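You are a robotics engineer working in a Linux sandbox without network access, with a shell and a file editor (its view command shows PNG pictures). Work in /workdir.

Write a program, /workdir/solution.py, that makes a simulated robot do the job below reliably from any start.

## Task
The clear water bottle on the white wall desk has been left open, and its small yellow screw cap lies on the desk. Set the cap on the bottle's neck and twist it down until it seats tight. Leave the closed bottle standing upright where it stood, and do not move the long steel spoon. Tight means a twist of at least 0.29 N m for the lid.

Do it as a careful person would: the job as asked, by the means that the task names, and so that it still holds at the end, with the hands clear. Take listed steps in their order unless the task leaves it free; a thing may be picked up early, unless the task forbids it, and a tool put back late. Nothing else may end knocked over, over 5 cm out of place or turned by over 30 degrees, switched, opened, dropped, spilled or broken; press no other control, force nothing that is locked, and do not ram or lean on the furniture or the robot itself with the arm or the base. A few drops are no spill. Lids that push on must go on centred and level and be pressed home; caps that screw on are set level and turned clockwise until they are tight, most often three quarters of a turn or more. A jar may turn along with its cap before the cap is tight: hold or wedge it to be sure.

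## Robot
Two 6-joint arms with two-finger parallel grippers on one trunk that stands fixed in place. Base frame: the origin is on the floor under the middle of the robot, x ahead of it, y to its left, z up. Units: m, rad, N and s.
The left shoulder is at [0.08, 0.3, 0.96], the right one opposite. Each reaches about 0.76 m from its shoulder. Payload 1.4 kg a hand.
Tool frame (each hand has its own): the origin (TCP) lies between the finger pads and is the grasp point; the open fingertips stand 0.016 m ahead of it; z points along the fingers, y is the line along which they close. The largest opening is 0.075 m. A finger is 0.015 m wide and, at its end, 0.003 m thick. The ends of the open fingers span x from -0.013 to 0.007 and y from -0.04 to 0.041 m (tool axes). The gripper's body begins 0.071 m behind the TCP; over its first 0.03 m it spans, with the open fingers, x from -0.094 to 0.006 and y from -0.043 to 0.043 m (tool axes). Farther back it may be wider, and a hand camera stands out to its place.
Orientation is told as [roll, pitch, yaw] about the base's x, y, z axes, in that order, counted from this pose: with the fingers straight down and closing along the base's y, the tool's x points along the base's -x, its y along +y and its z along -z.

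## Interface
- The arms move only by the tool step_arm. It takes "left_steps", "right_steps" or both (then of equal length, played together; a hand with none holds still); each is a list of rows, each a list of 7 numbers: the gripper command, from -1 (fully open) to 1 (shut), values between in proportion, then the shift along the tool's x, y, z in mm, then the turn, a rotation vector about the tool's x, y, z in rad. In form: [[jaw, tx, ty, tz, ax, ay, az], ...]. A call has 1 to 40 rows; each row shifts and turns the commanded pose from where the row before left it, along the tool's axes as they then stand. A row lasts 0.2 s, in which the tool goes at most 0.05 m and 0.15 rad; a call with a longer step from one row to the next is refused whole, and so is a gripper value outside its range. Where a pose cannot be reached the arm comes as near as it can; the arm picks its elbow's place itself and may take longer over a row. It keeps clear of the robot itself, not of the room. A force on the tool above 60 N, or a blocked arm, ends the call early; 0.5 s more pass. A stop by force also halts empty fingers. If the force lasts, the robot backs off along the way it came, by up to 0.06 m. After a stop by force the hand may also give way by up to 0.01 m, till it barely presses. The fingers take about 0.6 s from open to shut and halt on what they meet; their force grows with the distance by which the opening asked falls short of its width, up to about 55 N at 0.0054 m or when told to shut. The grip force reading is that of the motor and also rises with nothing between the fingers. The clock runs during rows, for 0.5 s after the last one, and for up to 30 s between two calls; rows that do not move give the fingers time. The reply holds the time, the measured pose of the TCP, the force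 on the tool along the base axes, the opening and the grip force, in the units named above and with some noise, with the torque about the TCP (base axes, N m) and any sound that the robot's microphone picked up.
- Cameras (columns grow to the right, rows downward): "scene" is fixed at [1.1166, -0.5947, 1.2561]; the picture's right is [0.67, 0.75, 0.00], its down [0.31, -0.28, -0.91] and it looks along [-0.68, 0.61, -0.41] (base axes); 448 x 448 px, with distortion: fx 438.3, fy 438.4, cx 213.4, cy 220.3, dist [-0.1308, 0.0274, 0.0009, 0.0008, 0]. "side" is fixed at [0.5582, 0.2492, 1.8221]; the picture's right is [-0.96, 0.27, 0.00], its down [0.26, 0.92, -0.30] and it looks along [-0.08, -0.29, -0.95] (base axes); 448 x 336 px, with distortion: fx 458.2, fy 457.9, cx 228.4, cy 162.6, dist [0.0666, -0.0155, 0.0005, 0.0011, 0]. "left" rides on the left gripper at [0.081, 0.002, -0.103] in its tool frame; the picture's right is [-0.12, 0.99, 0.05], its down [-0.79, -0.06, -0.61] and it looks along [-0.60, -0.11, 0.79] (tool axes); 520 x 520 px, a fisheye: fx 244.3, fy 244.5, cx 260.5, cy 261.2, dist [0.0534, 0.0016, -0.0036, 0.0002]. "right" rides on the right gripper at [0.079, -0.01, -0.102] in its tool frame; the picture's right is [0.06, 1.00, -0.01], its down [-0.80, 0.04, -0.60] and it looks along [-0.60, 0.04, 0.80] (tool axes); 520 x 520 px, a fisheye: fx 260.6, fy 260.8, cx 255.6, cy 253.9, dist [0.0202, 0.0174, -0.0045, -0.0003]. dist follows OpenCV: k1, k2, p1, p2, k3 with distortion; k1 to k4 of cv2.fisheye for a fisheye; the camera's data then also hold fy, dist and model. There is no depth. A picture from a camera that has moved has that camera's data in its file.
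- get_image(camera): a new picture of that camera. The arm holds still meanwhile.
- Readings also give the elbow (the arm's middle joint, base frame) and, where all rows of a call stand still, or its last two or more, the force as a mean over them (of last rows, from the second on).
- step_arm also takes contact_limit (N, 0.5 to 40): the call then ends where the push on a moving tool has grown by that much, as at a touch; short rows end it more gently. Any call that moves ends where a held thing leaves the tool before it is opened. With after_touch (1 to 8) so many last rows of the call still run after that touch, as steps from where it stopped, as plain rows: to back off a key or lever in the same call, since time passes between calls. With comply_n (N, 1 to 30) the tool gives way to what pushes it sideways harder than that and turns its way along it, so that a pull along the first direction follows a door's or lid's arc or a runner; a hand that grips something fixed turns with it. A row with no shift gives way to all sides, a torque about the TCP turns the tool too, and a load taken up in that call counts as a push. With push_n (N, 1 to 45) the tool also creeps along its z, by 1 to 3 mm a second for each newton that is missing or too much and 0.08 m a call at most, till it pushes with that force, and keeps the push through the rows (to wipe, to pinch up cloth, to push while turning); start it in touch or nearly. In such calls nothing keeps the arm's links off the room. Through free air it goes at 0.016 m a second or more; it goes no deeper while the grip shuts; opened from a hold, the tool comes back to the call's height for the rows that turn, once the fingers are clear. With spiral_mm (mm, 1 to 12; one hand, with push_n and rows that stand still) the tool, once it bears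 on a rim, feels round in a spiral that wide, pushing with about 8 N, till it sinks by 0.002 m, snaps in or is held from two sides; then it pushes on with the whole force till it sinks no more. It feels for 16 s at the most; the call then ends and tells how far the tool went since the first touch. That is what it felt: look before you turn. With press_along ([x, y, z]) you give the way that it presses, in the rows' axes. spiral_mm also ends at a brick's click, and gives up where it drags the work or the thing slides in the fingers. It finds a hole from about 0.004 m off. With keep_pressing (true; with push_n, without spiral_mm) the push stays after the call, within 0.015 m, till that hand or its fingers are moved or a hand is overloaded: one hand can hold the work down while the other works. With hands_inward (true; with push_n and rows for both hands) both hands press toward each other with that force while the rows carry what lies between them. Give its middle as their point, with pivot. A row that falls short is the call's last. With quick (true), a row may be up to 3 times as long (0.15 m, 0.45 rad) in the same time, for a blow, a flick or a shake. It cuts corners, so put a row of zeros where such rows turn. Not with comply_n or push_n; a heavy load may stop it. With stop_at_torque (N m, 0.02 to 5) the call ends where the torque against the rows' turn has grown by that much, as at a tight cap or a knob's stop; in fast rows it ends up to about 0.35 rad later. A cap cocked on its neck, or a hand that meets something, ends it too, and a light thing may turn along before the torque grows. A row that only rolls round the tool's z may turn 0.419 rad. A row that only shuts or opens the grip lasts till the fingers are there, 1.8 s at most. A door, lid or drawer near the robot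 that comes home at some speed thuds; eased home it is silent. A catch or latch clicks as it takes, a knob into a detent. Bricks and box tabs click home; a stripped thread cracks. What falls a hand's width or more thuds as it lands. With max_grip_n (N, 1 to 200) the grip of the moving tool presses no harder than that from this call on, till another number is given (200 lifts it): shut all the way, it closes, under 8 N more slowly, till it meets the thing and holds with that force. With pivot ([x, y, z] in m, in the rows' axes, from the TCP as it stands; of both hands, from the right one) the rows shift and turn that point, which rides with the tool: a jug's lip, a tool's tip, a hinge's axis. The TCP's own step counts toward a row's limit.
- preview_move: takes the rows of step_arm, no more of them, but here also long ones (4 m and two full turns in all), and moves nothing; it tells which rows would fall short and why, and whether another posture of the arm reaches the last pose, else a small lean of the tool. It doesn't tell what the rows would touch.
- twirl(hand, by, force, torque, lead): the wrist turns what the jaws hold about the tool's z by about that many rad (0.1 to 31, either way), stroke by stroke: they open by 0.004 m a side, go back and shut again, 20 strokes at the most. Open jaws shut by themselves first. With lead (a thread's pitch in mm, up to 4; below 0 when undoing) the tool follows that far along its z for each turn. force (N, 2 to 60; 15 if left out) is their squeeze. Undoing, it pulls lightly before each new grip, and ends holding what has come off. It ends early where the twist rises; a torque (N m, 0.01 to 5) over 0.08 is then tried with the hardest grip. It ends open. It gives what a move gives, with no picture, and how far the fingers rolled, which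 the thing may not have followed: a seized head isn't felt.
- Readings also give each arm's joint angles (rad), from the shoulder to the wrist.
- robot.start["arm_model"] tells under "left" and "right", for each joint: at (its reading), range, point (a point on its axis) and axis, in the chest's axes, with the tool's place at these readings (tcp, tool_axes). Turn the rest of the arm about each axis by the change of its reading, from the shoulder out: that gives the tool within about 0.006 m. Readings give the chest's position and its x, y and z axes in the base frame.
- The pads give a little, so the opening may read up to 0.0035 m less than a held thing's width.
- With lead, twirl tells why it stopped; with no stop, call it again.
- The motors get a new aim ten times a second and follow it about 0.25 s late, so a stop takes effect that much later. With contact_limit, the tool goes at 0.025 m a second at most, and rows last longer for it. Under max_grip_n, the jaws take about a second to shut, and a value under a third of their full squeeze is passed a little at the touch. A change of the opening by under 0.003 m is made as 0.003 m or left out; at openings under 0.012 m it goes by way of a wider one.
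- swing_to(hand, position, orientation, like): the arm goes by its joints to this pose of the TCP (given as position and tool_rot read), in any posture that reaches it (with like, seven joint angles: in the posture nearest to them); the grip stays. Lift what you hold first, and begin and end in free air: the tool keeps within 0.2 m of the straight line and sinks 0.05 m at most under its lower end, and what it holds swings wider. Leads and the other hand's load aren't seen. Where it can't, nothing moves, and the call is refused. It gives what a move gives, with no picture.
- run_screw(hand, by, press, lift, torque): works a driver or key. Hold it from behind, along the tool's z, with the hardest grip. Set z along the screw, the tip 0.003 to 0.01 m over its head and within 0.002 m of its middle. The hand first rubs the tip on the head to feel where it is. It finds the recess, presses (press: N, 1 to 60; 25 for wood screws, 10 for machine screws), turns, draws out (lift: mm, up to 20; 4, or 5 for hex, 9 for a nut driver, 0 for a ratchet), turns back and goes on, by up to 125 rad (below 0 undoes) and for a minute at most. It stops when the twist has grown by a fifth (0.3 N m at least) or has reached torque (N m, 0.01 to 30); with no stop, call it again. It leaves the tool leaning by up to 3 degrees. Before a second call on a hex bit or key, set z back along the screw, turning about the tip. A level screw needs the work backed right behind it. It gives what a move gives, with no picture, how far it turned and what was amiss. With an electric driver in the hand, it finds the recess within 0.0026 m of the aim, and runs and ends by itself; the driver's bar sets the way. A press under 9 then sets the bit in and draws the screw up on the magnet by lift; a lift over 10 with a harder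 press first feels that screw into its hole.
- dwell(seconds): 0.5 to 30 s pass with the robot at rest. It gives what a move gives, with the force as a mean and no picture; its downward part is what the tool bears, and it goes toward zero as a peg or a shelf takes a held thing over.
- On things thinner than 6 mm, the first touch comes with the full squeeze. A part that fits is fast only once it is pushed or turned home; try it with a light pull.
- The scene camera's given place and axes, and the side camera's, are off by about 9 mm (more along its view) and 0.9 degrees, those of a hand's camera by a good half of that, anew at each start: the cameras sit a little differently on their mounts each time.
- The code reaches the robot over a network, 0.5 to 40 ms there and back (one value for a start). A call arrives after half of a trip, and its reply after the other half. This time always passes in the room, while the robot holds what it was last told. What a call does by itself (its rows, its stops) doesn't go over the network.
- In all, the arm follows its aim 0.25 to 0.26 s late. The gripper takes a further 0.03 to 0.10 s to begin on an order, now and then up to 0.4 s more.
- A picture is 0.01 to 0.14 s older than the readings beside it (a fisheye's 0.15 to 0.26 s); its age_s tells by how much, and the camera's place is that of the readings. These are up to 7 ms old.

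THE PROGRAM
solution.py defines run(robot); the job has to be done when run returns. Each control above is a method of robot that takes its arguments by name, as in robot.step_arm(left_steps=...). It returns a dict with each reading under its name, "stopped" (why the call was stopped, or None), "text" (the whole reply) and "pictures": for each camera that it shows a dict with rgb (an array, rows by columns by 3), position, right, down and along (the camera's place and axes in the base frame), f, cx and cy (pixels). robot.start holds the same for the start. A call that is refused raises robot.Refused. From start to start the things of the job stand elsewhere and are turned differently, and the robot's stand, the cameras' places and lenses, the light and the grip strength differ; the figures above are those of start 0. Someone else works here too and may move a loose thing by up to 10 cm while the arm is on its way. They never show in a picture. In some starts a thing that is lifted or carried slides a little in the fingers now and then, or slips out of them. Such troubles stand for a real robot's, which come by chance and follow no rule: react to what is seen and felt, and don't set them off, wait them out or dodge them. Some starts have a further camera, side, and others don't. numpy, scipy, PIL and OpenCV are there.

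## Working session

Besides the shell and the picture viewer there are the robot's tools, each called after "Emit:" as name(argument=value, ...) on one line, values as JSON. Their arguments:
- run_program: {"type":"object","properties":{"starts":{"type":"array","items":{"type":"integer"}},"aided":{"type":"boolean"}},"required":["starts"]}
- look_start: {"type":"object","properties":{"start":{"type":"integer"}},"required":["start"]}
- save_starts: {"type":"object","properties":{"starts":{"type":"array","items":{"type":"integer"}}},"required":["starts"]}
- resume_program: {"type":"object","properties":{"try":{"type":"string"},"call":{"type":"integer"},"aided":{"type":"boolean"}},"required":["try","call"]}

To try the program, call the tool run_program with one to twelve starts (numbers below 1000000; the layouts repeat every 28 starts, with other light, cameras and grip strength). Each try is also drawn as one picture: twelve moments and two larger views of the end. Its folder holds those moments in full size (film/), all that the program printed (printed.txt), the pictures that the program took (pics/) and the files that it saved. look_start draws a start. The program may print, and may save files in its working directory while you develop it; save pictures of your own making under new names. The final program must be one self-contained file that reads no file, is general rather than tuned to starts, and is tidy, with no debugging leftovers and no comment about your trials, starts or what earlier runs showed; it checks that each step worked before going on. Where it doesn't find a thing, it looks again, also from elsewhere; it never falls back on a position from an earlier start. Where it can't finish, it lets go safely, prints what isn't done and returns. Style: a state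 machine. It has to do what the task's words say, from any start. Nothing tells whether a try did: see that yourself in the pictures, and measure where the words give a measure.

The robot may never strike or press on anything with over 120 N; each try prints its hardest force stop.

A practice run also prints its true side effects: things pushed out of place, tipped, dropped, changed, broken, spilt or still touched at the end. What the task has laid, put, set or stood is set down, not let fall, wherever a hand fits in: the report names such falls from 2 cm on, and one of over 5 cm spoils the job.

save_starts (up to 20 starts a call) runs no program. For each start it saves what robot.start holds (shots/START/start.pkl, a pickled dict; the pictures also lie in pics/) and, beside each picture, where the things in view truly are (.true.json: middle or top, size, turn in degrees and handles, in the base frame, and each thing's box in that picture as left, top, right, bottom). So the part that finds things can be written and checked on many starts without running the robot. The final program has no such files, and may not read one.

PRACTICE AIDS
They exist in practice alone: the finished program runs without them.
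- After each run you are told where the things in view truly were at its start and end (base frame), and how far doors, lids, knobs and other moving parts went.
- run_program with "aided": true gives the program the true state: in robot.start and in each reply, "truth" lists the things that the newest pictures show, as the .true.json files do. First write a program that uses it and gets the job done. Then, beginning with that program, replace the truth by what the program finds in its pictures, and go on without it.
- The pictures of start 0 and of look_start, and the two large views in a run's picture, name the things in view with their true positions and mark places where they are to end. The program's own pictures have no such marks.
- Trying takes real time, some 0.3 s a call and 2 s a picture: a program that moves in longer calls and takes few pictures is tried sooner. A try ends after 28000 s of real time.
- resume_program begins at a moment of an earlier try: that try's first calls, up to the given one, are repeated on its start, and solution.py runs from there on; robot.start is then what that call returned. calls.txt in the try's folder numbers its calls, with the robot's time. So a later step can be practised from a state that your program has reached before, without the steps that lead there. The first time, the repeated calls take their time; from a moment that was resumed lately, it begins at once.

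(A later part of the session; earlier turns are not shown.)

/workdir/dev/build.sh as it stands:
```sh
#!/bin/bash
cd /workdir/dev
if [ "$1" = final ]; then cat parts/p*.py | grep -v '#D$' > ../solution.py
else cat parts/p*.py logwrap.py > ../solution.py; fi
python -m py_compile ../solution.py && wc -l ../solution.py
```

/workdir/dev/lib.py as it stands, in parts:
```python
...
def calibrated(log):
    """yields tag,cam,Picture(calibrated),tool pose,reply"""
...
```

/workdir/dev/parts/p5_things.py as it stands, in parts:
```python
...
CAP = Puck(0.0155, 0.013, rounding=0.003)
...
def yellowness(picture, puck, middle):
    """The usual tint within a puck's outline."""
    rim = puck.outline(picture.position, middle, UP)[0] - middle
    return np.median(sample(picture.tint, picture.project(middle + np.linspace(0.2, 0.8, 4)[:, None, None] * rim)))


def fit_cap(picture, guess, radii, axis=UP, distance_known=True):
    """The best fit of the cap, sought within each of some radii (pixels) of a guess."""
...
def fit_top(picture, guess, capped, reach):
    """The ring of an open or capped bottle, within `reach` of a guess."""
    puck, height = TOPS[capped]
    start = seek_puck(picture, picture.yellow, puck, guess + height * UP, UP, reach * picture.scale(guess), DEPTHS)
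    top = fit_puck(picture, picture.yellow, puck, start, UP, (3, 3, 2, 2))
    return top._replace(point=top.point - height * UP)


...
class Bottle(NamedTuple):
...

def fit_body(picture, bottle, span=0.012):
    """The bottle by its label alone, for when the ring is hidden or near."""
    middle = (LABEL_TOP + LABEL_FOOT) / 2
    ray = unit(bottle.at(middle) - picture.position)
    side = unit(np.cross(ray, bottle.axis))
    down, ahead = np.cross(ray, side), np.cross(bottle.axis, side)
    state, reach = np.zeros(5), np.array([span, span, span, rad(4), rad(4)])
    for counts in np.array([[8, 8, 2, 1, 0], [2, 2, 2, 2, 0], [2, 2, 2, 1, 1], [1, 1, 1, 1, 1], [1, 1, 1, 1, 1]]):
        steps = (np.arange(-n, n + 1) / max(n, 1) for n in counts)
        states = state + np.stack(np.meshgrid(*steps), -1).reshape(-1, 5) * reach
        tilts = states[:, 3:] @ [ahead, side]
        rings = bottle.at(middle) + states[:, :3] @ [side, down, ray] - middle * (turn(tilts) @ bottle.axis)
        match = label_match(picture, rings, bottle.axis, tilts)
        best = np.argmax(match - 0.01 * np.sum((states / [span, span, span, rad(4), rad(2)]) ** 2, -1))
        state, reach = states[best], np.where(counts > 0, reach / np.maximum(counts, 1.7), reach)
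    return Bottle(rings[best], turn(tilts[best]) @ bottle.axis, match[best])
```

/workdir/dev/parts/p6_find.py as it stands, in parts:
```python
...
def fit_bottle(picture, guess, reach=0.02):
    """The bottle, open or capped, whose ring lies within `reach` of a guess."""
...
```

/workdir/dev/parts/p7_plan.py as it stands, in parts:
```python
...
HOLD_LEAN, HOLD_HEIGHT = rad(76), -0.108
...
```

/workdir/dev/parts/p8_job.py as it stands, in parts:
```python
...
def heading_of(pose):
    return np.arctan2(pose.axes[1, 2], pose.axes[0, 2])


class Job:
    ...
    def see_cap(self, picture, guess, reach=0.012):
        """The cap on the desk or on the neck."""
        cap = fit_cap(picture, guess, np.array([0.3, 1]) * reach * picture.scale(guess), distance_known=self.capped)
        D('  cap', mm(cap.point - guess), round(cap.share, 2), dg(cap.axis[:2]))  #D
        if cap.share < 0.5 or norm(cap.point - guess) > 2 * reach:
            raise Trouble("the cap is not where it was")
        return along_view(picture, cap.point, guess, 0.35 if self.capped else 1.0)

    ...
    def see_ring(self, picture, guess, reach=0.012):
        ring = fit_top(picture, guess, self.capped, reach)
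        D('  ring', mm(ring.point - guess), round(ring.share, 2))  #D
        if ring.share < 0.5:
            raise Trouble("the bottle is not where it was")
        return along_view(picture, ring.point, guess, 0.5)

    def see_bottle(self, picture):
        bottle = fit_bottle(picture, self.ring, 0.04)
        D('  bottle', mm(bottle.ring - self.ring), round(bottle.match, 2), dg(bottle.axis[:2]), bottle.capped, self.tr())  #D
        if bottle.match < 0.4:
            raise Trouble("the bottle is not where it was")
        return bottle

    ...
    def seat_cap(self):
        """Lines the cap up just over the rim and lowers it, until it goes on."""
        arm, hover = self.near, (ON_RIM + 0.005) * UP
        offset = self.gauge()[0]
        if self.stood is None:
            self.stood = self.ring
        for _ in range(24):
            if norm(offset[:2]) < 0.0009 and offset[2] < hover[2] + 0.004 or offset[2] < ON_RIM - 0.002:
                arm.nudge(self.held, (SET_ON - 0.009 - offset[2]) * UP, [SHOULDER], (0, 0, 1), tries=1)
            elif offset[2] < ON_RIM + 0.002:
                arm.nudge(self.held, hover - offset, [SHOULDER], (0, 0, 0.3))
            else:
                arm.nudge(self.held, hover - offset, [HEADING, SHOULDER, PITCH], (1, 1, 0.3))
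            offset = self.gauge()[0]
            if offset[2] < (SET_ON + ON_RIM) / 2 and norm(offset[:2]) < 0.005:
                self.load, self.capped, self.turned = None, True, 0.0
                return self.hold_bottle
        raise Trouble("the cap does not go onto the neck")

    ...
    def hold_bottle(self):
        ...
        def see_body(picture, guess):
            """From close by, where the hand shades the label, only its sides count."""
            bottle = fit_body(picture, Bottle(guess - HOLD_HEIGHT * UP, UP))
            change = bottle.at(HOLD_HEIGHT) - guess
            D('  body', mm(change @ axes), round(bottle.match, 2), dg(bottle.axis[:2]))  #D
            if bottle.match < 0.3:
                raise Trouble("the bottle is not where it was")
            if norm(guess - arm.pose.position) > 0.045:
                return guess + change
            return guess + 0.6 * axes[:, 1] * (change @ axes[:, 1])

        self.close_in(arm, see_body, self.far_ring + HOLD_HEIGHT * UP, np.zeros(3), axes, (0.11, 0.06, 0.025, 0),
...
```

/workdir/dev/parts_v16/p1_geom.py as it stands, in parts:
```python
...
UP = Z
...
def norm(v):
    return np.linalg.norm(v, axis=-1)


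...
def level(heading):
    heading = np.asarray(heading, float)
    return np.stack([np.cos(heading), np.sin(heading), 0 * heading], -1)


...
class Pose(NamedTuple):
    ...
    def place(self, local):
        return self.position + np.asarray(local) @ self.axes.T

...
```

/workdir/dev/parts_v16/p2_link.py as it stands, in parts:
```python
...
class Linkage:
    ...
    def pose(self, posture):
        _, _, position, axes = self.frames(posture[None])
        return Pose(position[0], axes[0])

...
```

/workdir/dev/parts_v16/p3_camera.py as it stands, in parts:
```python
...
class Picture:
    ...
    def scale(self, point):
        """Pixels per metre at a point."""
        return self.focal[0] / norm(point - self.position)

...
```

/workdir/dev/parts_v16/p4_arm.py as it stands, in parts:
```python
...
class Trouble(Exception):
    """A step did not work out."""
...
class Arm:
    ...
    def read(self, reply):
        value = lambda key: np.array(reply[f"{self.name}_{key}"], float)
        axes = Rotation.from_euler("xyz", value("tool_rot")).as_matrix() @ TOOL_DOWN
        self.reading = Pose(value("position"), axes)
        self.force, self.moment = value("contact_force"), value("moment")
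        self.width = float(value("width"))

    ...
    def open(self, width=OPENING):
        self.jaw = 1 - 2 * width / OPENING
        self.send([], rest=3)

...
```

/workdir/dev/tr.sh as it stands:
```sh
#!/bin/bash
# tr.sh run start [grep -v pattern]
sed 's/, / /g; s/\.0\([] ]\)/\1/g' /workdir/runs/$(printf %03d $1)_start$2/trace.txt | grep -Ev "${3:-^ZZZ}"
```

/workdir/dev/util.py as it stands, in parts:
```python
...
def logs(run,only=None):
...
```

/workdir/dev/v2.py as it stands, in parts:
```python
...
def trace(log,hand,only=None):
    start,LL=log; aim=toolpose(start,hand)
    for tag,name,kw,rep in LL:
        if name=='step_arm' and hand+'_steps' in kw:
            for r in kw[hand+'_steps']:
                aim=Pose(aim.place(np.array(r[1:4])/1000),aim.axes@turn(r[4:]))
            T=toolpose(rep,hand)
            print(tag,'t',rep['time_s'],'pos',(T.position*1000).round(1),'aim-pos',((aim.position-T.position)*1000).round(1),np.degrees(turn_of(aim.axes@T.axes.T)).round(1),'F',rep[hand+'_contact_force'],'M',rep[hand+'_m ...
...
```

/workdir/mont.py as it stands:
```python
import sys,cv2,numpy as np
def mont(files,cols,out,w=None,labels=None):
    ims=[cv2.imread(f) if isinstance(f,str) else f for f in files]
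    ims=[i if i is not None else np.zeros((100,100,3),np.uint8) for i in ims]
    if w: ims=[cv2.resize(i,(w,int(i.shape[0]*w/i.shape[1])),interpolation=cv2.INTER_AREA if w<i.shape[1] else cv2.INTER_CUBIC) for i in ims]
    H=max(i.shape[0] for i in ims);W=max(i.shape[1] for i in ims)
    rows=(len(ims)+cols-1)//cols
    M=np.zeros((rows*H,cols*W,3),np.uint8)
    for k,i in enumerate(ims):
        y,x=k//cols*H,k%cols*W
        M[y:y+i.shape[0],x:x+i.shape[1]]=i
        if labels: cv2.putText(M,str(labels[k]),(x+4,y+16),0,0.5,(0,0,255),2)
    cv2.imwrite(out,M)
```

View /workdir/m1.png

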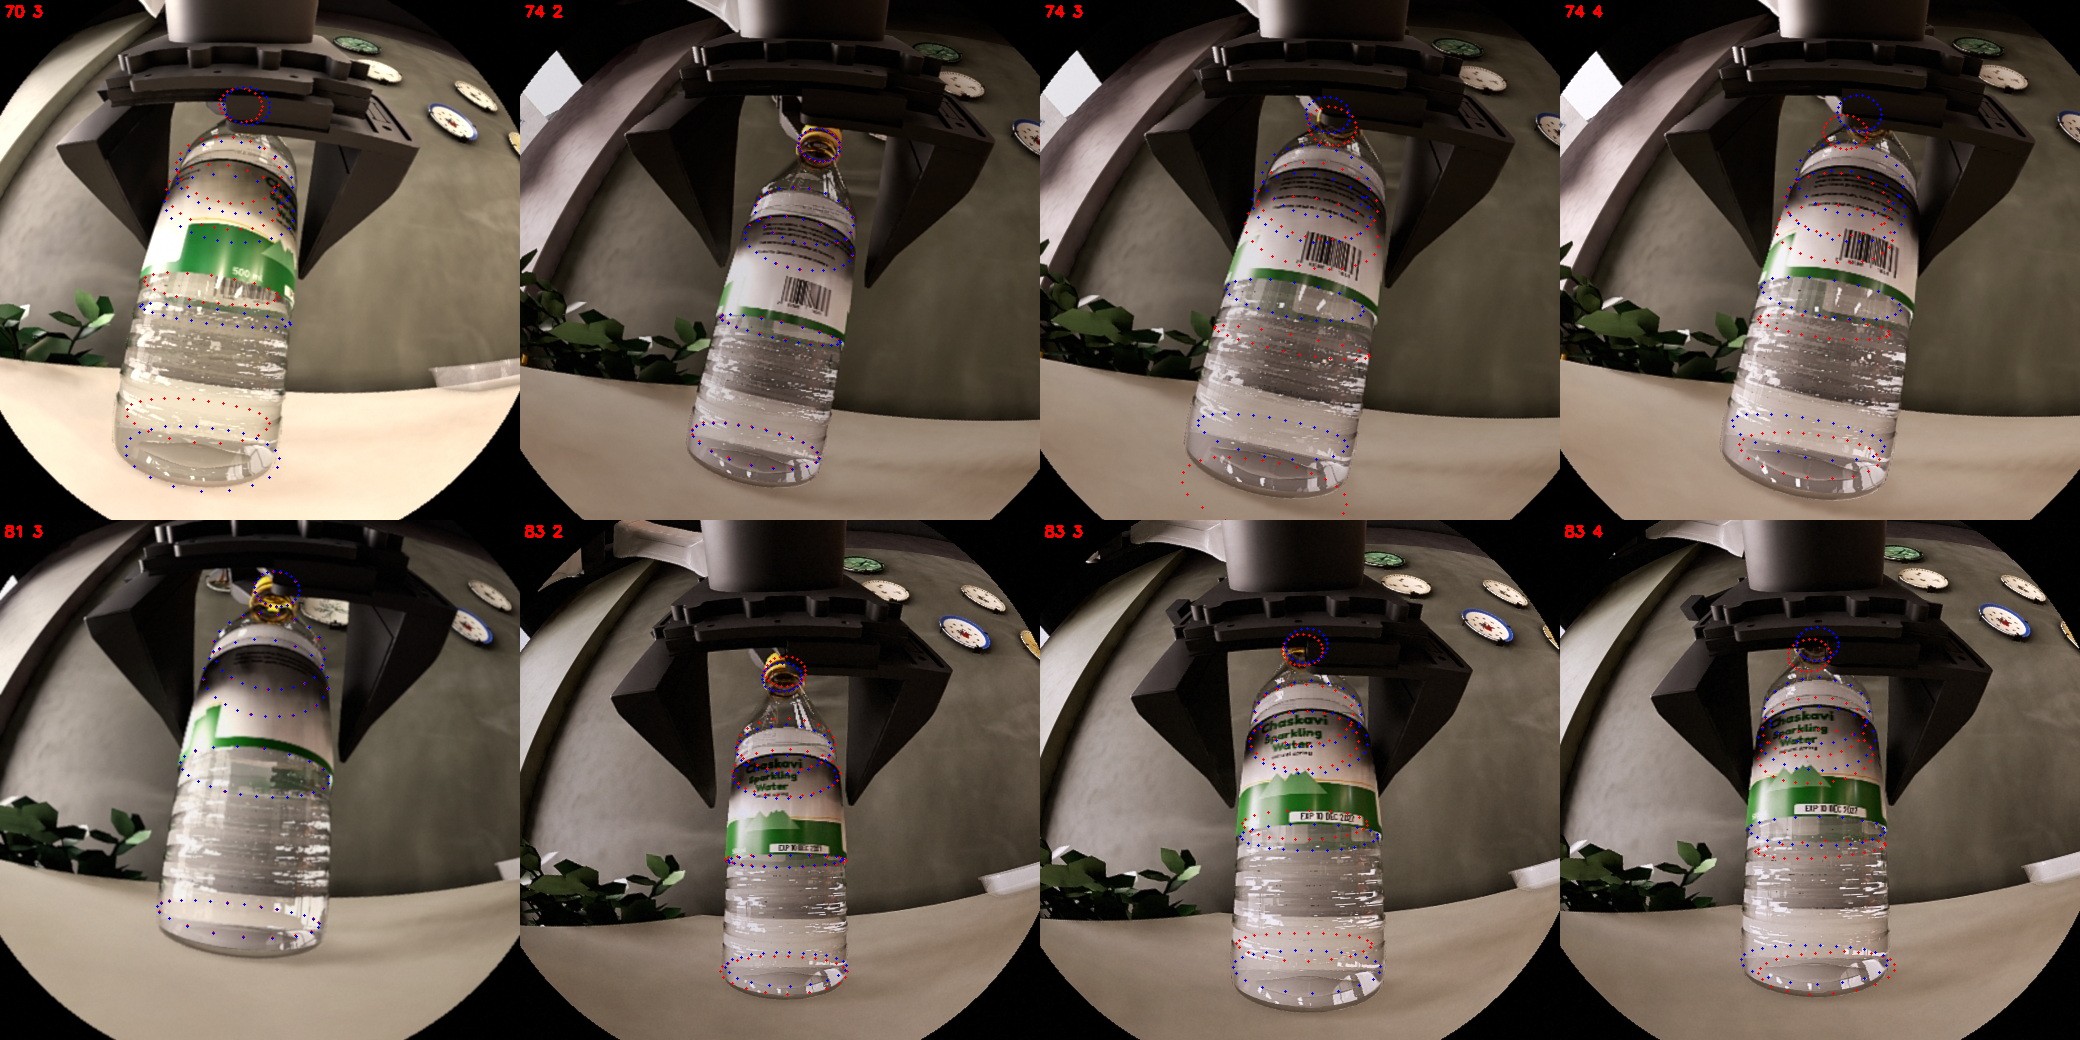

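```bash
cd /workdir/dev; cat > t38.py <<'E'
from lib import *
rng=np.random.default_rng(1)
res={k:[] for k in('bottle','watch','ring','cap')}
for s,l in list(logs(17).items())[:9]:
    L=list(calibrated(l))
    def first(tag,cam): return next((x for x in L if x[0]==tag and x[1]==cam),None)
    def offs(n): return [rng.uniform(0.03,0.1)*level(rng.uniform(0,6.28)) for _ in range(n)]
    for key,x in (('bottle',first('study','left')),('watch',first('bring_cap','right'))):
        P=x[2]; g=x[3].place(0.135*Z) if key=='bottle' else P.position+0.24*level(heading_of(x[3]))-0.03*UP
        b=fit_bottle(P,g,0.04)
        for o in offs(4):
            f=fit_bottle(P,b.ring+o,0.04); res[key].append((round(norm(f.ring-b.ring)*1000),round(f.match,2)))
    x=first('shift_bottle','left')
    if x:
        P=x[2]; b=fit_top(P,x[3].place(0.1*Z),False,0.025)
        for o in offs(8):
            f=fit_top(P,b.point+o,False,0.025); res['ring'].append((round(norm(f.point-b.point)*1000),round(f.share,2),round(norm(o)*1000)))
    x=first('pick_cap','left'); P=x[2]; g=x[3].place(0.1*Z); b=fit_cap(P,g,[30],distance_known=False)
    for o in offs(6):
        g=b.point+o; f=fit_cap(P,g,np.array([0.3,1])*0.025*P.scale(g),distance_known=False); res['cap'].append((round(norm(f.point-b.point)*1000),round(f.share,2)*(norm(f.point-g)<0.05),round(yellowness(P,CAP,f.point))))
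for k,v in res.items(): print(k,len(v),*[tuple(map(float,x)) for x in sorted(v,key=lambda x:-x[1]) if x[1]>0.15])
E
python t38.py | sed 's/\.0\([,)]\)/\1/g; s/, / /g'
```

```text
bottle 36 (0 0.8399999737739563) (0 0.8399999737739563) (0 0.8100000023841858) (0 0.8100000023841858) (0 0.8100000023841858) (1 0.8100000023841858) (0 0.800000011920929) (0 0.800000011920929) (0 0.7900000214576721) (0 0.7699999809265137) (0 0.7699999809265137) (0 0.7699999809265137) (0 0.7699999809265137) (0 0.7699999809265137) (0 0.7699999809265137) (0 0.7699999809265137) (0 0.7200000286102295)
watch 36 (0 0.6499999761581421) (0 0.6499999761581421) (0 0.6399999856948853) (4 0.63) (0 0.6299999952316284) (0 0.6299999952316284) (5 0.6200000047683716) (0 0.6000000238418579) (0 0.6000000238418579) (8 0.5899999737739563) (3 0.57) (0 0.56) (0 0.550000011920929) (0 0.54) (2 0.53) (0 0.5299999713897705) (13 0.49000000953674316) (8 0.48) (0 0.44) (0 0.4300000071525574) (0 0.4300000071525574) (6 0.32) (79 0.22) (10 0.21) (13 0.17) (20 0.16)
ring 48 (0 1 39) (0 1 41) (0 1 37) (0 1 39) (0 1 38) (0 0.99 49) (0 0.99 41) (0 0.99 31) (0 0.99 31) (0 0.89 41) (0 0.89 41) (16 0.56 43) (81 0.42 64) (70 0.41 54) (105 0.32 71) (108 0.29 93) (42 0.27 44) (46 0.26 33) (91 0.26 62) (69 0.25 87) (30 0.25 56) (72 0.25 45) (93 0.25 59) (137 0.23 86) (24 0.23 49) (115 0.23 95) (61 0.21 77) (49 0.21 82) (71 0.19 48) (128 0.18 88) (86 0.16 66)
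cap 54 (0 1 124) (0 1 140) (0 1 119) (0 1 119) (0 1 119) (0 1 102) (0 1 102) (0 1 119) (0 1 119) (10 0.99 103) (0 0.97 95) (0 0.97 95) (1 0.97 113) (0 0.96 112) (0 0.9 81) (15 0.75 94) (34 0.67 154) (29 0.67 110) (34 0.53 109) (86 0.51 113) (19 0.36 9) (95 0.3 12) (129 0.3 1) (24 0.29 27) (19 0.27 36) (61 0.25 5) (22 0.25 9) (98 0.23 7) (80 0.22 21) (83 0.21 21) (20 0.21 25) (64 0.21 22) (39 0.19 31) (93 0.16 25)
```

```bash
cd /workdir/dev; python - <<'E'
def sub(f,a,b):
    s=open('parts/'+f).read(); assert s.count(a)==1,(f,a,s.count(a)); open('parts/'+f,'w').write(s.replace(a,b))
sub('p8_job.py','if cap.share < 0.5 or norm(cap.point - guess) > 2 * reach:','if cap.share < (0.5 if self.capped else 0.7) or norm(cap.point - guess) > 2 * reach:')
sub('p8_job.py','''        if ring.share < 0.5:
            raise Trouble("the bottle is not where it was")
        return along_view''','''        if ring.share < (0.4 if self.near.jaw == 1 else 0.6):
            raise Trouble("the bottle is not where it was")
        return along_view''')
sub('p8_job.py','if bottle.match < 0.4:','if bottle.match < 0.3:')
sub('p8_job.py','''            bottle = fit_body(picture, Bottle(guess - HOLD_HEIGHT * UP, UP))
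''','''            close = norm(guess - arm.pose.position) < 0.045
            bottle = fit_body(picture, Bottle(guess - HOLD_HEIGHT * UP, UP), 0.006 if close else 0.012)
''')
sub('p8_job.py','''            if bottle.match < 0.3:
                raise Trouble("the bottle is not where it was")
            if norm(guess - arm.pose.position) > 0.045:
                return guess + change
            return guess + 0.6 * axes[:, 1] * (change @ axes[:, 1])
''','''            if close:
                return guess + 0.7 * axes[:, 1] * (change @ axes[:, 1])
            if bottle.match < 0.35:
                raise Trouble("the bottle is not where it was")
            return guess + change
''')
sub('p5_things.py','def fit_body(picture, bottle, span=0.012):','def fit_body(picture, bottle, span):')
sub('p8_job.py','for _ in range(24):','for _ in range(36):')
E
cat > t39.py <<'E'
from lib import *
import sys
for run in map(int,sys.argv[1:]):
  for s,(start,L) in logs(run).items():
    last={t['name']:np.array(t['centre']) for t in start.get('truth',[])}; ev=[]
    for tag,name,kw,rep in L:
        for t in rep.get('truth',[]):
            if 'centre' not in t: continue
            c=np.array(t['centre'])
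            if t['name'] in last and norm(c-last[t['name']])>0.012: ev.append('%s:%s:%d'%(tag,t['name'][:3],1000*norm(c-last[t['name']])))
            last[t['name']]=c
    print(run,s,*ev)
E
python t39.py 16 17
```

```text
16 60 shift_bottle:wat:14 shift_bottle:wat:34 shift_bottle:wat:14 pick_cap:lid:86 bring_cap:lid:315 bring_cap:lid:53 seat_cap:lid:13 put_back:wat:48 put_back:lid:48 put_back:wat:14 put_back:lid:13
16 61 shift_bottle:wat:34 shift_bottle:wat:14 pick_cap:lid:83 bring_cap:lid:243 bring_cap:lid:49 seat_cap:lid:13 put_back:wat:12 put_back:lid:12 put_back:wat:35 put_back:lid:35 put_back:wat:12
16 65 shift_bottle:wat:109 pick_cap:lid:86 bring_cap:lid:264 bring_cap:lid:49 seat_cap:lid:17 seat_cap:lid:12 put_back:wat:112 put_back:lid:112 put_back:wat:14 put_back:lid:15
16 66 shift_bottle:wat:94 pick_cap:lid:87 bring_cap:lid:264 recover:lid:24 survey:lid:157 survey:lid:162 survey:lid:273 study:lid:199 bring_cap:lid:51 bring_cap:lid:45 put_back:wat:110 put_back:lid:108 put_back:wat:15 put_back:lid:15
16 67 pick_cap:lid:84 bring_cap:lid:289 bring_cap:lid:49 seat_cap:lid:16
16 68 shift_bottle:wat:36 shift_bottle:wat:12 pick_cap:lid:85 bring_cap:lid:280 bring_cap:lid:63 bring_cap:lid:53 seat_cap:lid:12 put_back:wat:31 put_back:lid:31 put_back:wat:13 put_back:lid:13
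17 70 shift_bottle:wat:49 pick_cap:lid:87 bring_cap:lid:271 bring_cap:lid:49 put_back:wat:55 put_back:lid:54 put_back:wat:13 put_back:lid:12
17 71 shift_bottle:wat:12 shift_bottle:wat:27 pick_cap:lid:86 bring_cap:lid:255 bring_cap:lid:52 seat_cap:lid:15 put_back:wat:33 put_back:lid:33
17 72 shift_bottle:wat:29 shift_bottle:wat:15 pick_cap:lid:85 bring_cap:lid:269 bring_cap:lid:65 bring_cap:lid:54 put_back:wat:12 put_back:lid:13 put_back:wat:25 put_back:lid:26
17 73 pick_cap:lid:88 bring_cap:lid:288 bring_cap:lid:51 seat_cap:lid:13 seat_cap:lid:13
17 74 shift_bottle:wat:30 shift_bottle:wat:13 pick_cap:lid:87 bring_cap:lid:259 bring_cap:lid:52 seat_cap:lid:14 put_back:wat:40 put_back:lid:40 put_back:wat:15 put_back:lid:14
17 75 shift_bottle:wat:120 pick_cap:lid:94 bring_cap:lid:264 bring_cap:lid:52 seat_cap:lid:17 seat_cap:lid:12 put_back:wat:12 put_back:wat:125 put_back:lid:123
17 76 shift_bottle:wat:12 shift_bottle:wat:33 shift_bottle:wat:12 pick_cap:lid:87 bring_cap:lid:277 bring_cap:lid:54 seat_cap:lid:12 put_back:wat:12 put_back:wat:41 put_back:lid:40 put_back:wat:12
17 77 pick_cap:lid:83 bring_cap:lid:255 bring_cap:lid:51 seat_cap:lid:14
17 78 pick_cap:lid:86 bring_cap:lid:272 bring_cap:lid:49 bring_cap:lid:51
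17 81 shift_bottle:wat:35 shift_bottle:wat:12 pick_cap:lid:83 bring_cap:lid:258 bring_cap:lid:50 seat_cap:lid:17 put_back:wat:12 put_back:lid:12 put_back:wat:39 put_back:lid:39 put_back:wat:12 put_back:lid:13
17 82 shift_bottle:wat:14 shift_bottle:wat:104 pick_cap:lid:85 bring_cap:lid:240 bring_cap:lid:48 seat_cap:lid:18 put_back:wat:119 put_back:lid:118 put_back:wat:16 put_back:lid:17
17 83 shift_bottle:wat:67 shift_bottle:wat:15 pick_cap:lid:85 bring_cap:lid:254 bring_cap:lid:51 seat_cap:lid:18 put_back:wat:62 put_back:lid:62 put_back:wat:12
```

```bash
cd /workdir; dev/build.sh
```

```text
1425 ../solution.py
```

Emit:
run_program(starts=[84,86,87,95,101,105,106,108,112,114,123,136], aided=true)

```text
start 84: the program ran to its end; ended at 312 s after 257 calls; force stops 0; side effects: none; picture: runs/018_start84/film.png
truly, at the start (base frame, m): water bottle middle [0.511, 0.193, 0.843], turned 108.0 degrees; long spoon middle [0.779, -0.141, 0.739], turned 29.0 degrees; lid middle [0.656, 0.016, 0.743], turned -51.0 degrees
truly, at the end (base frame, m): water bottle middle [0.509, 0.192, 0.843], turned 109.0 degrees; long spoon middle [0.779, -0.141, 0.739], turned 29.0 degrees; lid middle [0.509, 0.192, 0.947], turned 22.0 degrees
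truly, parts that move: cardboard box left flap turns from -90 (shut) to 60 (open) degrees: 34.9 at the start, 34.9 to 34.9 on the way, 34.9 at the end; hamper lid turns from 0 (shut) to 60 (open) degrees: -0 at the start, -0 to -0 on the way, -0 at the end
Done: the bottle is closed tight where it stood.

start 86: the program ran to its end; ended at 274 s after 217 calls; force stops 0; side effects: none; picture: runs/018_start86/film.png
truly, at the start (base frame, m): water bottle middle [0.525, 0.261, 0.841], turned -39.0 degrees; long spoon middle [0.771, -0.002, 0.737], turned 38.0 degrees; lid middle [0.623, 0.132, 0.741], turned -42.0 degrees
truly, at the end (base frame, m): water bottle middle [0.527, 0.255, 0.841], turned -40.0 degrees; long spoon middle [0.771, -0.002, 0.737], turned 38.0 degrees; lid middle [0.527, 0.255, 0.945], turned 26.0 degrees
truly, parts that move: cardboard box left flap turns from -90 (shut) to 60 (open) degrees: 35.6 at the start, 35.6 to 35.6 on the way, 35.6 at the end; hamper lid turns from 0 (shut) to 60 (open) degrees: -0 at the start, -0 to -0 on the way, -0 at the end
Done: the bottle is closed tight where it stood.

start 87: the program ran to its end; ended at 305 s after 242 calls; force stops 0; side effects: none; picture: runs/018_start87/film.png
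truly, at the start (base frame, m): water bottle middle [0.553, 0.21, 0.84], turned -153.0 degrees; long spoon middle [0.742, -0.057, 0.735], turned 34.0 degrees; lid middle [0.603, 0.087, 0.74], turned -46.0 degrees
truly, at the end (base frame, m): water bottle middle [0.553, 0.206, 0.84], turned -154.0 degrees; long spoon middle [0.742, -0.057, 0.735], turned 34.0 degrees; lid middle [0.553, 0.206, 0.943], turned -23.0 degrees
truly, parts that move: cardboard box left flap turns from -90 (shut) to 60 (open) degrees: 33.6 at the start, 33.6 to 33.6 on the way, 33.6 at the end; hamper lid turns from 0 (shut) to 60 (open) degrees: -0 at the start, -0 to -0 on the way, -0 at the end
Done: the bottle is closed tight where it stood.

start 95: the program ran to its end; ended at 262 s after 212 calls; force stops 0; side effects: none; picture: runs/018_start95/film.png
truly, at the start (base frame, m): water bottle middle [0.462, 0.267, 0.838], turned 13.0 degrees; long spoon middle [0.763, -0.031, 0.734], turned 35.0 degrees; lid middle [0.622, 0.111, 0.738], turned -45.0 degrees
truly, at the end (base frame, m): water bottle middle [0.462, 0.266, 0.838], turned 13.0 degrees; long spoon middle [0.763, -0.031, 0.734], turned 35.0 degrees; lid middle [0.462, 0.266, 0.942], turned 29.0 degrees
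truly, parts that move: hamper lid turns from 0 (shut) to 60 (open) degrees: -0 at the start, -0 to -0 on the way, -0 at the end; cardboard box left flap turns from -90 (shut) to 60 (open) degrees: 13.1 at the start, 13.1 to 13.1 on the way, 13.1 at the end
Done: the bottle is closed tight where it stood.

start 101: the program ran to its end; ended at 269 s after 215 calls; force stops 0; side effects: none; picture: runs/018_start101/film.png
truly, at the start (base frame, m): water bottle middle [0.478, 0.3, 0.849], turned -83.0 degrees; long spoon middle [0.71, -0.03, 0.745], turned 40.0 degrees; lid middle [0.559, 0.1, 0.749], turned -40.0 degrees
truly, at the end (base frame, m): water bottle middle [0.481, 0.299, 0.849], turned -84.0 degrees; long spoon middle [0.71, -0.03, 0.745], turned 40.0 degrees; lid middle [0.481, 0.299, 0.953], turned 37.0 degrees
truly, parts that move: hamper lid turns from 0 (shut) to 60 (open) degrees: -0 at the start, -0 to -0 on the way, -0 at the end; cardboard box left flap turns from -90 (shut) to 60 (open) degrees: 59.6 at the start, 59.6 to 59.6 on the way, 59.6 at the end
Done: the bottle is closed tight where it stood.

start 105: the program ran to its end; ended at 275 s after 211 calls; force stops 0; side effects: none; picture: runs/018_start105/film.png
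truly, at the start (base frame, m): water bottle middle [0.404, 0.036, 0.847], turned -26.0 degrees; long spoon middle [0.69, -0.154, 0.742], turned 30.0 degrees; lid middle [0.562, 0.0, 0.747], turned -50.0 degrees
truly, at the end (base frame, m): water bottle middle [0.403, 0.036, 0.847], turned -27.0 degrees; long spoon middle [0.69, -0.154, 0.742], turned 30.0 degrees; lid middle [0.403, 0.036, 0.95], turned 63.0 degrees
truly, parts that move: hamper lid turns from 0 (shut) to 60 (open) degrees: -0 at the start, -0 to -0 on the way, -0 at the end
Done: the bottle is closed tight where it stood.

start 106: the program ran to its end; ended at 306 s after 247 calls; force stops 0; side effects: none; picture: runs/018_start106/film.png
truly, at the start (base frame, m): water bottle middle [0.525, 0.261, 0.843], turned 29.0 degrees; long spoon middle [0.736, 0.015, 0.739], turned 42.0 degrees; lid middle [0.581, 0.14, 0.743], turned -38.0 degrees
truly, at the end (base frame, m): water bottle middle [0.53, 0.258, 0.843], turned 27.0 degrees; long spoon middle [0.736, 0.015, 0.739], turned 42.0 degrees; lid middle [0.53, 0.258, 0.947], turned -18.0 degrees
truly, parts that move: cardboard box left flap turns from -90 (shut) to 60 (open) degrees: 26.8 at the start, 26.8 to 26.8 on the way, 26.8 at the end; hamper lid turns from 0 (shut) to 60 (open) degrees: -0 at the start, -0 to -0 on the way, -0 at the end
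Done: the bottle is closed tight where it stood.

start 108: the program ran to its end; ended at 291 s after 234 calls; force stops 0; side effects: none; picture: runs/018_start108/film.png
truly, at the start (base frame, m): water bottle middle [0.488, -0.135, 0.848], turned -40.0 degrees; long spoon middle [0.487, -0.551, 0.743], turned -9.0 degrees; lid middle [0.483, -0.351, 0.748], turned -89.0 degrees; earthenware pot middle [0.51, -0.69, 0.779], turned -117.0 degrees; clear tub middle [0.715, -0.571, 0.759], turned -76.0 degrees
truly, at the end (base frame, m): water bottle middle [0.488, -0.135, 0.848], turned -42.0 degrees; long spoon middle [0.487, -0.551, 0.743], turned -9.0 degrees; lid middle [0.488, -0.135, 0.951], turned 51.0 degrees
truly, parts that move: hamper lid turns from 0 (shut) to 60 (open) degrees: -0 at the start, -0 to -0 on the way, -0 at the end
Done: the bottle is closed tight where it stood.

start 112: the program ran to its end; ended at 262 s after 211 calls; force stops 0; side effects: none; picture: runs/018_start112/film.png
truly, at the start (base frame, m): water bottle middle [0.511, 0.193, 0.843], turned 108.0 degrees; long spoon middle [0.779, -0.141, 0.739], turned 29.0 degrees; lid middle [0.656, 0.016, 0.743], turned -51.0 degrees
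truly, at the end (base frame, m): water bottle middle [0.508, 0.195, 0.843], turned 108.0 degrees; long spoon middle [0.779, -0.141, 0.739], turned 29.0 degrees; lid middle [0.508, 0.195, 0.947], turned 24.0 degrees
truly, parts that move: cardboard box left flap turns from -90 (shut) to 60 (open) degrees: 34.9 at the start, 34.9 to 34.9 on the way, 34.9 at the end; hamper lid turns from 0 (shut) to 60 (open) degrees: -0 at the start, -0 to -0 on the way, -0 at the end
Done: the bottle is closed tight where it stood.

start 114: the program ran to its end; ended at 287 s after 226 calls; force stops 0; side effects: none; picture: runs/018_start114/film.png
truly, at the start (base frame, m): water bottle middle [0.525, 0.261, 0.841], turned -39.0 degrees; long spoon middle [0.771, -0.002, 0.737], turned 38.0 degrees; lid middle [0.623, 0.132, 0.741], turned -42.0 degrees
truly, at the end (base frame, m): water bottle middle [0.521, 0.26, 0.841], turned -39.0 degrees; long spoon middle [0.771, -0.002, 0.737], turned 38.0 degrees; lid middle [0.521, 0.26, 0.945], turned 26.0 degrees
truly, parts that move: cardboard box left flap turns from -90 (shut) to 60 (open) degrees: 35.6 at the start, 35.6 to 35.6 on the way, 35.6 at the end; hamper lid turns from 0 (shut) to 60 (open) degrees: -0 at the start, -0 to -0 on the way, -0 at the end
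Done: the bottle is closed tight where it stood.

start 123: the program ran to its end; ended at 319 s after 272 calls; force stops 0; side effects: none; picture: runs/018_start123/film.png
truly, at the start (base frame, m): water bottle middle [0.462, 0.267, 0.838], turned 13.0 degrees; long spoon middle [0.763, -0.031, 0.734], turned 35.0 degrees; lid middle [0.622, 0.111, 0.738], turned -45.0 degrees
truly, at the end (base frame, m): water bottle middle [0.464, 0.263, 0.838], turned 11.0 degrees; long spoon middle [0.763, -0.031, 0.734], turned 35.0 degrees; lid middle [0.464, 0.263, 0.942], turned 6.0 degrees
truly, parts that move: hamper lid turns from 0 (shut) to 60 (open) degrees: -0 at the start, -0 to -0 on the way, -0 at the end; cardboard box left flap turns from -90 (shut) to 60 (open) degrees: 13.1 at the start, 13.1 to 13.1 on the way, 13.1 at the end
Done: the bottle is closed tight where it stood.

start 136: the program ran to its end; ended at 278 s after 227 calls; force stops 0; side effects: none; picture: runs/018_start136/film.png
truly, at the start (base frame, m): water bottle middle [0.488, -0.135, 0.848], turned -40.0 degrees; long spoon middle [0.487, -0.551, 0.743], turned -9.0 degrees; lid middle [0.483, -0.351, 0.748], turned -89.0 degrees; earthenware pot middle [0.51, -0.69, 0.779], turned -117.0 degrees; clear tub middle [0.715, -0.571, 0.759], turned -76.0 degrees
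truly, at the end (base frame, m): water bottle middle [0.488, -0.135, 0.848], turned -41.0 degrees; long spoon middle [0.487, -0.551, 0.743], turned -9.0 degrees; lid middle [0.488, -0.135, 0.951], turned 51.0 degrees
truly, parts that move: hamper lid turns from 0 (shut) to 60 (open) degrees: -0 at the start, -0 to -0 on the way, -0 at the end
Done: the bottle is closed tight where it stood.
```

```bash
cd /workdir; python dev/sm.py 18; dev/tr.sh 18 123 | sed -n '/^pick_cap/,/^hold_bottle/p' | grep -Ev 'shares' | cut -c1-140; dev/tr.sh 18 84 | sed -n '/^bring_cap/,/^hold_bottle/p' | grep -Ev 'shares|in hand' | cut -c1-140
```

```text
018_start84 gauges 10 rel 270.0 hand 273.9 last [16, 18, 47, 59, 70] tilt 1.0 min share 0.7 bottle 0.57 cap/ring 0.88 body 0.53
018_start86 gauges 4 rel 270.0 hand 273.6 last [24, 20, 46, 58, 67] tilt 2.0 min share 0.7 bottle 0.61 cap/ring 0.9 body 0.49
018_start87 gauges 7 rel 269.0 hand 275.1 last [8, 35, 59, 64, 76] tilt 2.0 min share 0.73 bottle 0.6 cap/ring 0.85 body 0.48
018_start95 gauges 4 rel 270.0 hand 270.7 last [21, 20, 7, 47, 65] tilt 2.0 min share 0.78 bottle 0.63 cap/ring 0.95 body 0.57
018_start101 gauges 4 rel 271.0 hand 280.3 last [19, 16, 24, 62, 89] tilt 2.0 min share 0.74 bottle 0.5 cap/ring 0.93 body 0.54
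018_start105 gauges 4 rel 270.0 hand 272.3 last [11, 10, 18, 53, 63] tilt 1.0 min share 0.75 bottle 0.63 cap/ring 0.86 body 0.39
018_start106 gauges 9 rel 270.0 hand 276.5 last [10, 17, 30, 59, 84] tilt 1.0 min share 0.8 bottle 0.5 cap/ring 0.92 body 0.53
018_start108 gauges 7 rel 270.0 hand 278.1 last [12, 14, 30, 56, 66] tilt 1.0 min share 0.79 bottle 0.61 cap/ring 0.78 body 0.63
018_start112 gauges 4 rel 270.0 hand 272.7 last [19, 19, 20, 17, 73] tilt 2.0 min share 0.8 bottle 0.56 cap/ring 0.96 body 0.48
018_start114 gauges 4 rel 271.0 hand 274.3 last [18, 33, 53, 61, 77] tilt 2.0 min share 0.73 bottle 0.6 cap/ring 0.89 body 0.53
018_start123 gauges 13 rel 293.0 hand 295.1 last [15, 43, 41, 53, 74] tilt 2.0 min share 0.75 bottle 0.6 cap/ring 0.92 body 0.6
018_start136 gauges 8 rel 269.0 hand 270.9 last [15, 6, 38, 60, 63] tilt 1.0 min share 0.8 bottle 0.66 cap/ring 0.84 body 0.61
pick_cap
  cap [-8.6 -6 3] 1 [-2.1 2.3]
  cap [-1.4 -4 0.1] 0.97 [-1.5 0.5]
  cap [-1 0 -0.3] 1 [-0.2 0.7]
  cap [0.4 1.5 0.1] 0.93 [-0 1.3]
  miss [1.4 1.2 -0.3]
  width 0.0304
    in hand [2 -0.6 -0.9] 0.88 [0.4 0.9] 0.0304
  held [2.1 -0.6 -0.9] T: b[462 267 838] t0 y13 | lid[104 -138 -126.5] t1 y-45.0
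bring_cap
    in hand [2.4 -0.6 -1.5] 0.84 [-0.5 1.7] 0.0304
  ring [-2.1 4 0.9] 0.97
  bottle [-9.8 9.6 12.1] 0.6 [1.3 -3.3] False T: b[462 267 838] t0 y13 | lid[-22 14 78.5] t3 y-61.0
    in hand [2.4 -0.6 -1.6] 0.97 [-0.3 1.5] 0.0304
  gauge [5 2.6 34.9] T: b[462 267 838] t0 y13 | lid[5 4 35.5] t2 y-60.0
seat_cap
    in hand [2.4 -0.6 -1.6] 0.97 [-0.3 1.5] 0.0304
  gauge [5.1 2.5 34.8] T: b[462 267 838] t0 y13 | lid[5 4 35.5] t2 y-60.0
      nudge 9 [-0.2 0.3 1.2]
    in hand [2.1 -0.6 -1] 0.97 [1.8 1.5] 0.0304
  gauge [-0.2 -0.2 22.6] T: b[462 267 838] t0 y13 | lid[0 1 23.5] t4 y-60.0
      nudge 0 [-3.2 0.2 -14.4]
    in hand [2.3 -0.6 -1.3] 0.97 [2.6 1.1] 0.0304
  gauge [3.1 -0.2 20] T: b[462 267 838] t0 y13 | lid[3 0 21.5] t4 y-60.0
      nudge 4 [0.7 0 -0.2]
    in hand [2.2 -0.6 -1.2] 0.82 [2.6 2] 0.0304
  gauge [-0.7 -0.7 23.5] T: b[462 267 838] t0 y13 | lid[-1 0 24.5] t4 y-60.0
      nudge 3 [0.4 0.1 1]
    in hand [2.2 -0.6 -1] 0.75 [2 2.4] 0.0304
  gauge [-0.4 -0.8 23.6] T: b[462 267 838] t0 y13 | lid[-1 0 24.5] t4 y-60.0
      nudge 1 [0.4 0.1 0.8]
    in hand [2.3 -0.6 -1.1] 0.77 [2.4 2.2] 0.0304
  gauge [-0.6 -0.7 23.6] T: b[462 267 838] t0 y13 | lid[-1 0 24.5] t4 y-60.0
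      nudge 1 [0.4 0.5 0.8]
    in hand [2.2 -0.6 -1.1] 0.81 [2.4 2.2] 0.0304
  gauge [-0.6 -0.7 23.7] T: b[462 267 838] t0 y13 | lid[-1 0 24.5] t4 y-60.0
      nudge 1 [-0.4 0.3 -0.4]
    in hand [2.3 -0.6 -1.3] 0.93 [2.3 1.4] 0.0304
  gauge [0.2 -0.6 24.8] T: b[462 267 838] t0 y13 | lid[0 0 25.5] t3 y-60.0
      nudge 0 [-5.2 -0.3 -14.8]
    in hand [2.2 -0.6 -1.1] 0.93 [2.6 1.7] 0.0304
  gauge [2 -0.4 19.5] T: b[464 268 839] t1 y13 | lid[3 -1 20.5] t4 y-60.0
      nudge 3 [-0.2 0.3 0.7]
    in hand [2.2 -0.6 -1.1] 0.93 [1.8 1.3] 0.0304
  gauge [3.5 -0.1 23.1] T: b[462 268 838] t0 y13 | lid[3 0 23.5] t3 y-60.0
      nudge 4 [0.2 -0.2 -1.1]
    in hand [2.2 -0.6 -1.3] 0.95 [2.4 1.3] 0.0304
  gauge [-0.5 -0.1 25.4] T: b[462 268 838] t0 y13 | lid[-1 0 26.5] t3 y-60.0
      nudge 0 [-2.4 0.3 -9.1]
    in hand [2.2 -0.6 -1.2] 0.95 [3.2 1.5] 0.0304
  gauge [0.5 -0.3 14] T: b[462 268 839] t0 y12 | lid[1 0 14.5] t5 y-60.0
hold_bottle
bring_cap
  ring [1.3 2.5 1.6] 1.0
  bottle [-3.3 8.9 5.5] 0.64 [-1.4 -2.5] False T: b[511 193 843] t0 y108 | lid[-26 18 75.5] t1 y-68.0
  gauge [2.1 3.8 32.6] T: b[511 193 843] t0 y108 | lid[2 4 33.5] t1 y-67.0
seat_cap
  gauge [2.1 3.9 32.6] T: b[511 193 843] t0 y108 | lid[2 4 33.5] t1 y-67.0
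      nudge 5 [0.4 0.3 1.4]
  gauge [-0.5 -1.2 23.1] T: b[511 193 843] t0 y108 | lid[0 -1 23.5] t2 y-68.0
      nudge 1 [0.2 0.1 1.6]
  gauge [-0.5 -1.2 23.2] T: b[511 193 843] t0 y108 | lid[0 -1 23.5] t2 y-68.0
      nudge 7 [0.2 -0.4 1.6]
  gauge [-0 0.1 22.8] T: b[511 193 843] t0 y108 | lid[0 0 23.5] t2 y-67.0
      nudge 0 [-3.5 0.8 -15.1]
  gauge [-0.4 1.3 19.5] T: b[513 192 844] t1 y108 | lid[2 1 20.5] t2 y-67.0
      nudge 3 [2.3 -1.7 -0.2]
  gauge [1.4 1.4 24.2] T: b[511 193 843] t0 y108 | lid[2 1 25.5] t2 y-67.0
      nudge 2 [-0 -0.5 1]
  gauge [1 1.1 23.8] T: b[511 193 843] t0 y108 | lid[1 1 24.5] t2 y-67.0
      nudge 5 [0.2 -0 1.3]
  gauge [-0.2 0.2 24] T: b[511 193 843] t0 y108 | lid[0 0 24.5] t2 y-67.0
      nudge 0 [-1.2 2.6 -8.5]
  gauge [-0 -0.2 13.1] T: b[511 192 844] t1 y110 | lid[1 -2 13.5] t1 y-67.0
hold_bottle
```

```bash
cd /workdir; cat > dev/t40.py <<'E'
import glob,re,numpy as np,sys
E=[]
for d in sorted(sum([glob.glob('/workdir/runs/%03d_start*'%int(r)) for r in sys.argv[1:]],[])):
    L=open(d+'/trace.txt').read().splitlines(); rows=[]
    for a,b in zip(L,L[1:]):
        if a.startswith('    shares') and b.startswith('  gauge'):
            n,f,o=[np.array(eval(x)) for x in re.findall(r'\[.*?\]',a)]
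            t=float(re.search(r't(\S+) y\S+$',b)[1]); g=np.array(eval(re.search(r'\[.*?\]',b)[0])); rows.append((n,f,t,g))
    i=max(0,len(rows)-2)
    print(d[14:],'first',rows[0][3],rows[0][0],rows[0][1],rows[0][2],'| last hover',rows[i][0],rows[i][1],rows[i][2])
    for r in (rows[0],rows[i]): E.append([np.linalg.norm(v)-r[2] for v in (r[0],r[1],(r[0]+r[1])/2,(2*r[0]+r[1])/3)])
E=np.array(E); print(E.mean(0),E.std(0))
E
python dev/t40.py 16 17 18; python - <<'E'
import sys; sys.path.insert(0,'/workdir/dev')
from util import *
l=logs(18,123)[123]
print([t for t in l[1][-1][3]['truth'] if t['name']=='lid'])
E
```

```text
016_start60 first [-0.1  0.1 36.8] [-1.   0.8] [0.  0.9] 0.0 | last hover [1.3 1. ] [2. 2.] 1.0
016_start61 first [-1.3  0.1 36.1] [0.2 2. ] [-1.  -1.5] 2.0 | last hover [1.5 1.3] [ 2.1 -0.2] 3.0
016_start65 first [ 4.7  2.6 37.7] [-1.7  1.2] [2.1 3.1] 2.0 | last hover [0.9 1.8] [3.  2.4] 1.0
016_start66 first [ 0.6 -0.8 38. ] [-1.9  1.1] [-1.1 -1.6] 1.0 | last hover [0.5 1.8] [ 1.7 -0.6] 3.0
016_start67 first [ 0.7  2.2 37.7] [-0.9  2.5] [-1.4 -1.3] 2.0 | last hover [1.6 2.6] [1.  0.9] 3.0
016_start68 first [ 1.3 -0.  30.4] [ 0.3 -0.6] [1.4 1.5] 1.0 | last hover [ 1.3 -0.7] [1.5 1.3] 1.0
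017_start70 first [ 0.6  0.9 35.1] [-0.2  0.8] [0.9 1.7] 0.0 | last hover [1.2 0.4] [2.7 2.2] 1.0
017_start71 first [ 0.6  2.9 38.1] [-0.8  0.7] [-1.5 -0.6] 1.0 | last hover [1.  1.3] [-0.3 -1.5] 1.0
017_start72 first [ 0.   3.4 33.3] [0.6 1.6] [-1.2 -2.5] 1.0 | last hover [1.4 0.3] [ 0.6 -0.6] 2.0
017_start73 first [-1.3  4.  35.7] [1.7 1.5] [-0.6  1.3] 1.0 | last hover [2.9 2. ] [2.2 5.8] 1.0
017_start74 first [-0.8  2.2 37.9] [0.6 0.9] [ 0.2 -1.8] 1.0 | last hover [1.5 0.9] [3.8 0.8] 3.0
017_start75 first [-0.5  0.6 38.4] [-1.   0.3] [-2.  -1.8] 1.0 | last hover [1.  0.1] [ 1.4 -1.3] 1.0
017_start76 first [ 1.6  1.2 31.3] [-0.7  1.8] [1.4 2.1] 1.0 | last hover [-0.1  1.9] [2.4 2. ] 1.0
017_start77 first [ 2.  -0.1 36.7] [-0.4 -0.5] [0.4 0.5] 1.0 | last hover [ 0.6 -1.7] [ 1.5 -0.8] 2.0
017_start78 first [ 2.   1.3 36.2] [-1.2  0.4] [-3.1 -0.8] 3.0 | last hover [0.9 0.9] [0.2 1.2] 1.0
017_start81 first [ 1.2  4.5 39. ] [-0.7  1. ] [-0.4  2.7] 2.0 | last hover [0.8 1. ] [2.4 3.8] 1.0
017_start82 first [ 1.1  2.7 41.1] [-1.3  2.3] [-1.  -2.6] 1.0 | last hover [0.7 2.3] [ 0.1 -2.1] 2.0
017_start83 first [-1.7  5.  39.1] [-0.4  1. ] [-0.1  0.2] 1.0 | last hover [1.  1.5] [1.6 0.1] 2.0
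018_start101 first [-1.6  4.8 35.5] [2.3 1.2] [0.2 0.8] 1.0 | last hover [3.8 2.4] [2.9 1. ] 2.0
018_start105 first [-0.6  1.2 37.4] [-1.6 -0.6] [-1.3 -0.7] 1.0 | last hover [-0.5 -1.1] [ 0.3 -1.7] 2.0
018_start106 first [ 1.3 -0.2 33.6] [-0.4  0.7] [-0.9  1.4] 1.0 | last hover [1.3 0.8] [1.6 3.1] 1.0
018_start108 first [-2.4 -0.6 38.4] [1.7 2.6] [2.3 0.2] 2.0 | last hover [2.1 3.2] [3.7 0.6] 3.0
018_start112 first [-1.   1.6 30.8] [0.6 1.6] [1.  1.2] 2.0 | last hover [1.3 2.2] [2.9 2.1] 3.0
018_start114 first [ 1.   2.7 35.1] [-1.4  2.6] [0.5 1.9] 1.0 | last hover [-0.7  1.9] [0.8 2.9] 1.0
018_start123 first [ 5.   2.6 34.9] [-0.3  1.5] [-2.9 -1.2] 2.0 | last hover [2.4 1.3] [1.5 0.5] 3.0
018_start136 first [-2.5 -2.5 34.9] [1.5 3. ] [1.1 2.1] 2.0 | last hover [0.  0.8] [-0.7 -0.2] 1.0
018_start84 first [ 2.1  3.8 32.6] [-1.3 -0.9] [ 0.2 -0.8] 1.0 | last hover [-0.  -0.1] [ 0.6 -0.7] 2.0
018_start86 first [ 0.5  3.  37.4] [-0.7  1.9] [1.2 2.5] 1.0 | last hover [0.5 2.8] [2.1 2. ] 2.0
018_start87 first [ 0.4  3.8 34.5] [ 1.4 -1. ] [ 3.3 -1.4] 2.0 | last hover [0.4 1.6] [2.7 2.7] 2.0
018_start95 first [ 2.6  1.7 36.1] [-0.6  1.4] [-1.1 -0.3] 2.0 | last hover [1.3 2.6] [2.2 1.6] 3.0
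[0.28421106 0.71057954 0.18510104 0.15236885] [0.89798697 1.24987385 1.00926188 0.92636298]
[{'name': 'lid', 'centre': [0.464, 0.263, 0.942], 'size': [0.032, 0.032, 0.013], 'yaw': 6.0, 'tilt': 0, 'foot_top_z': [0.935, 0.948]}]
```

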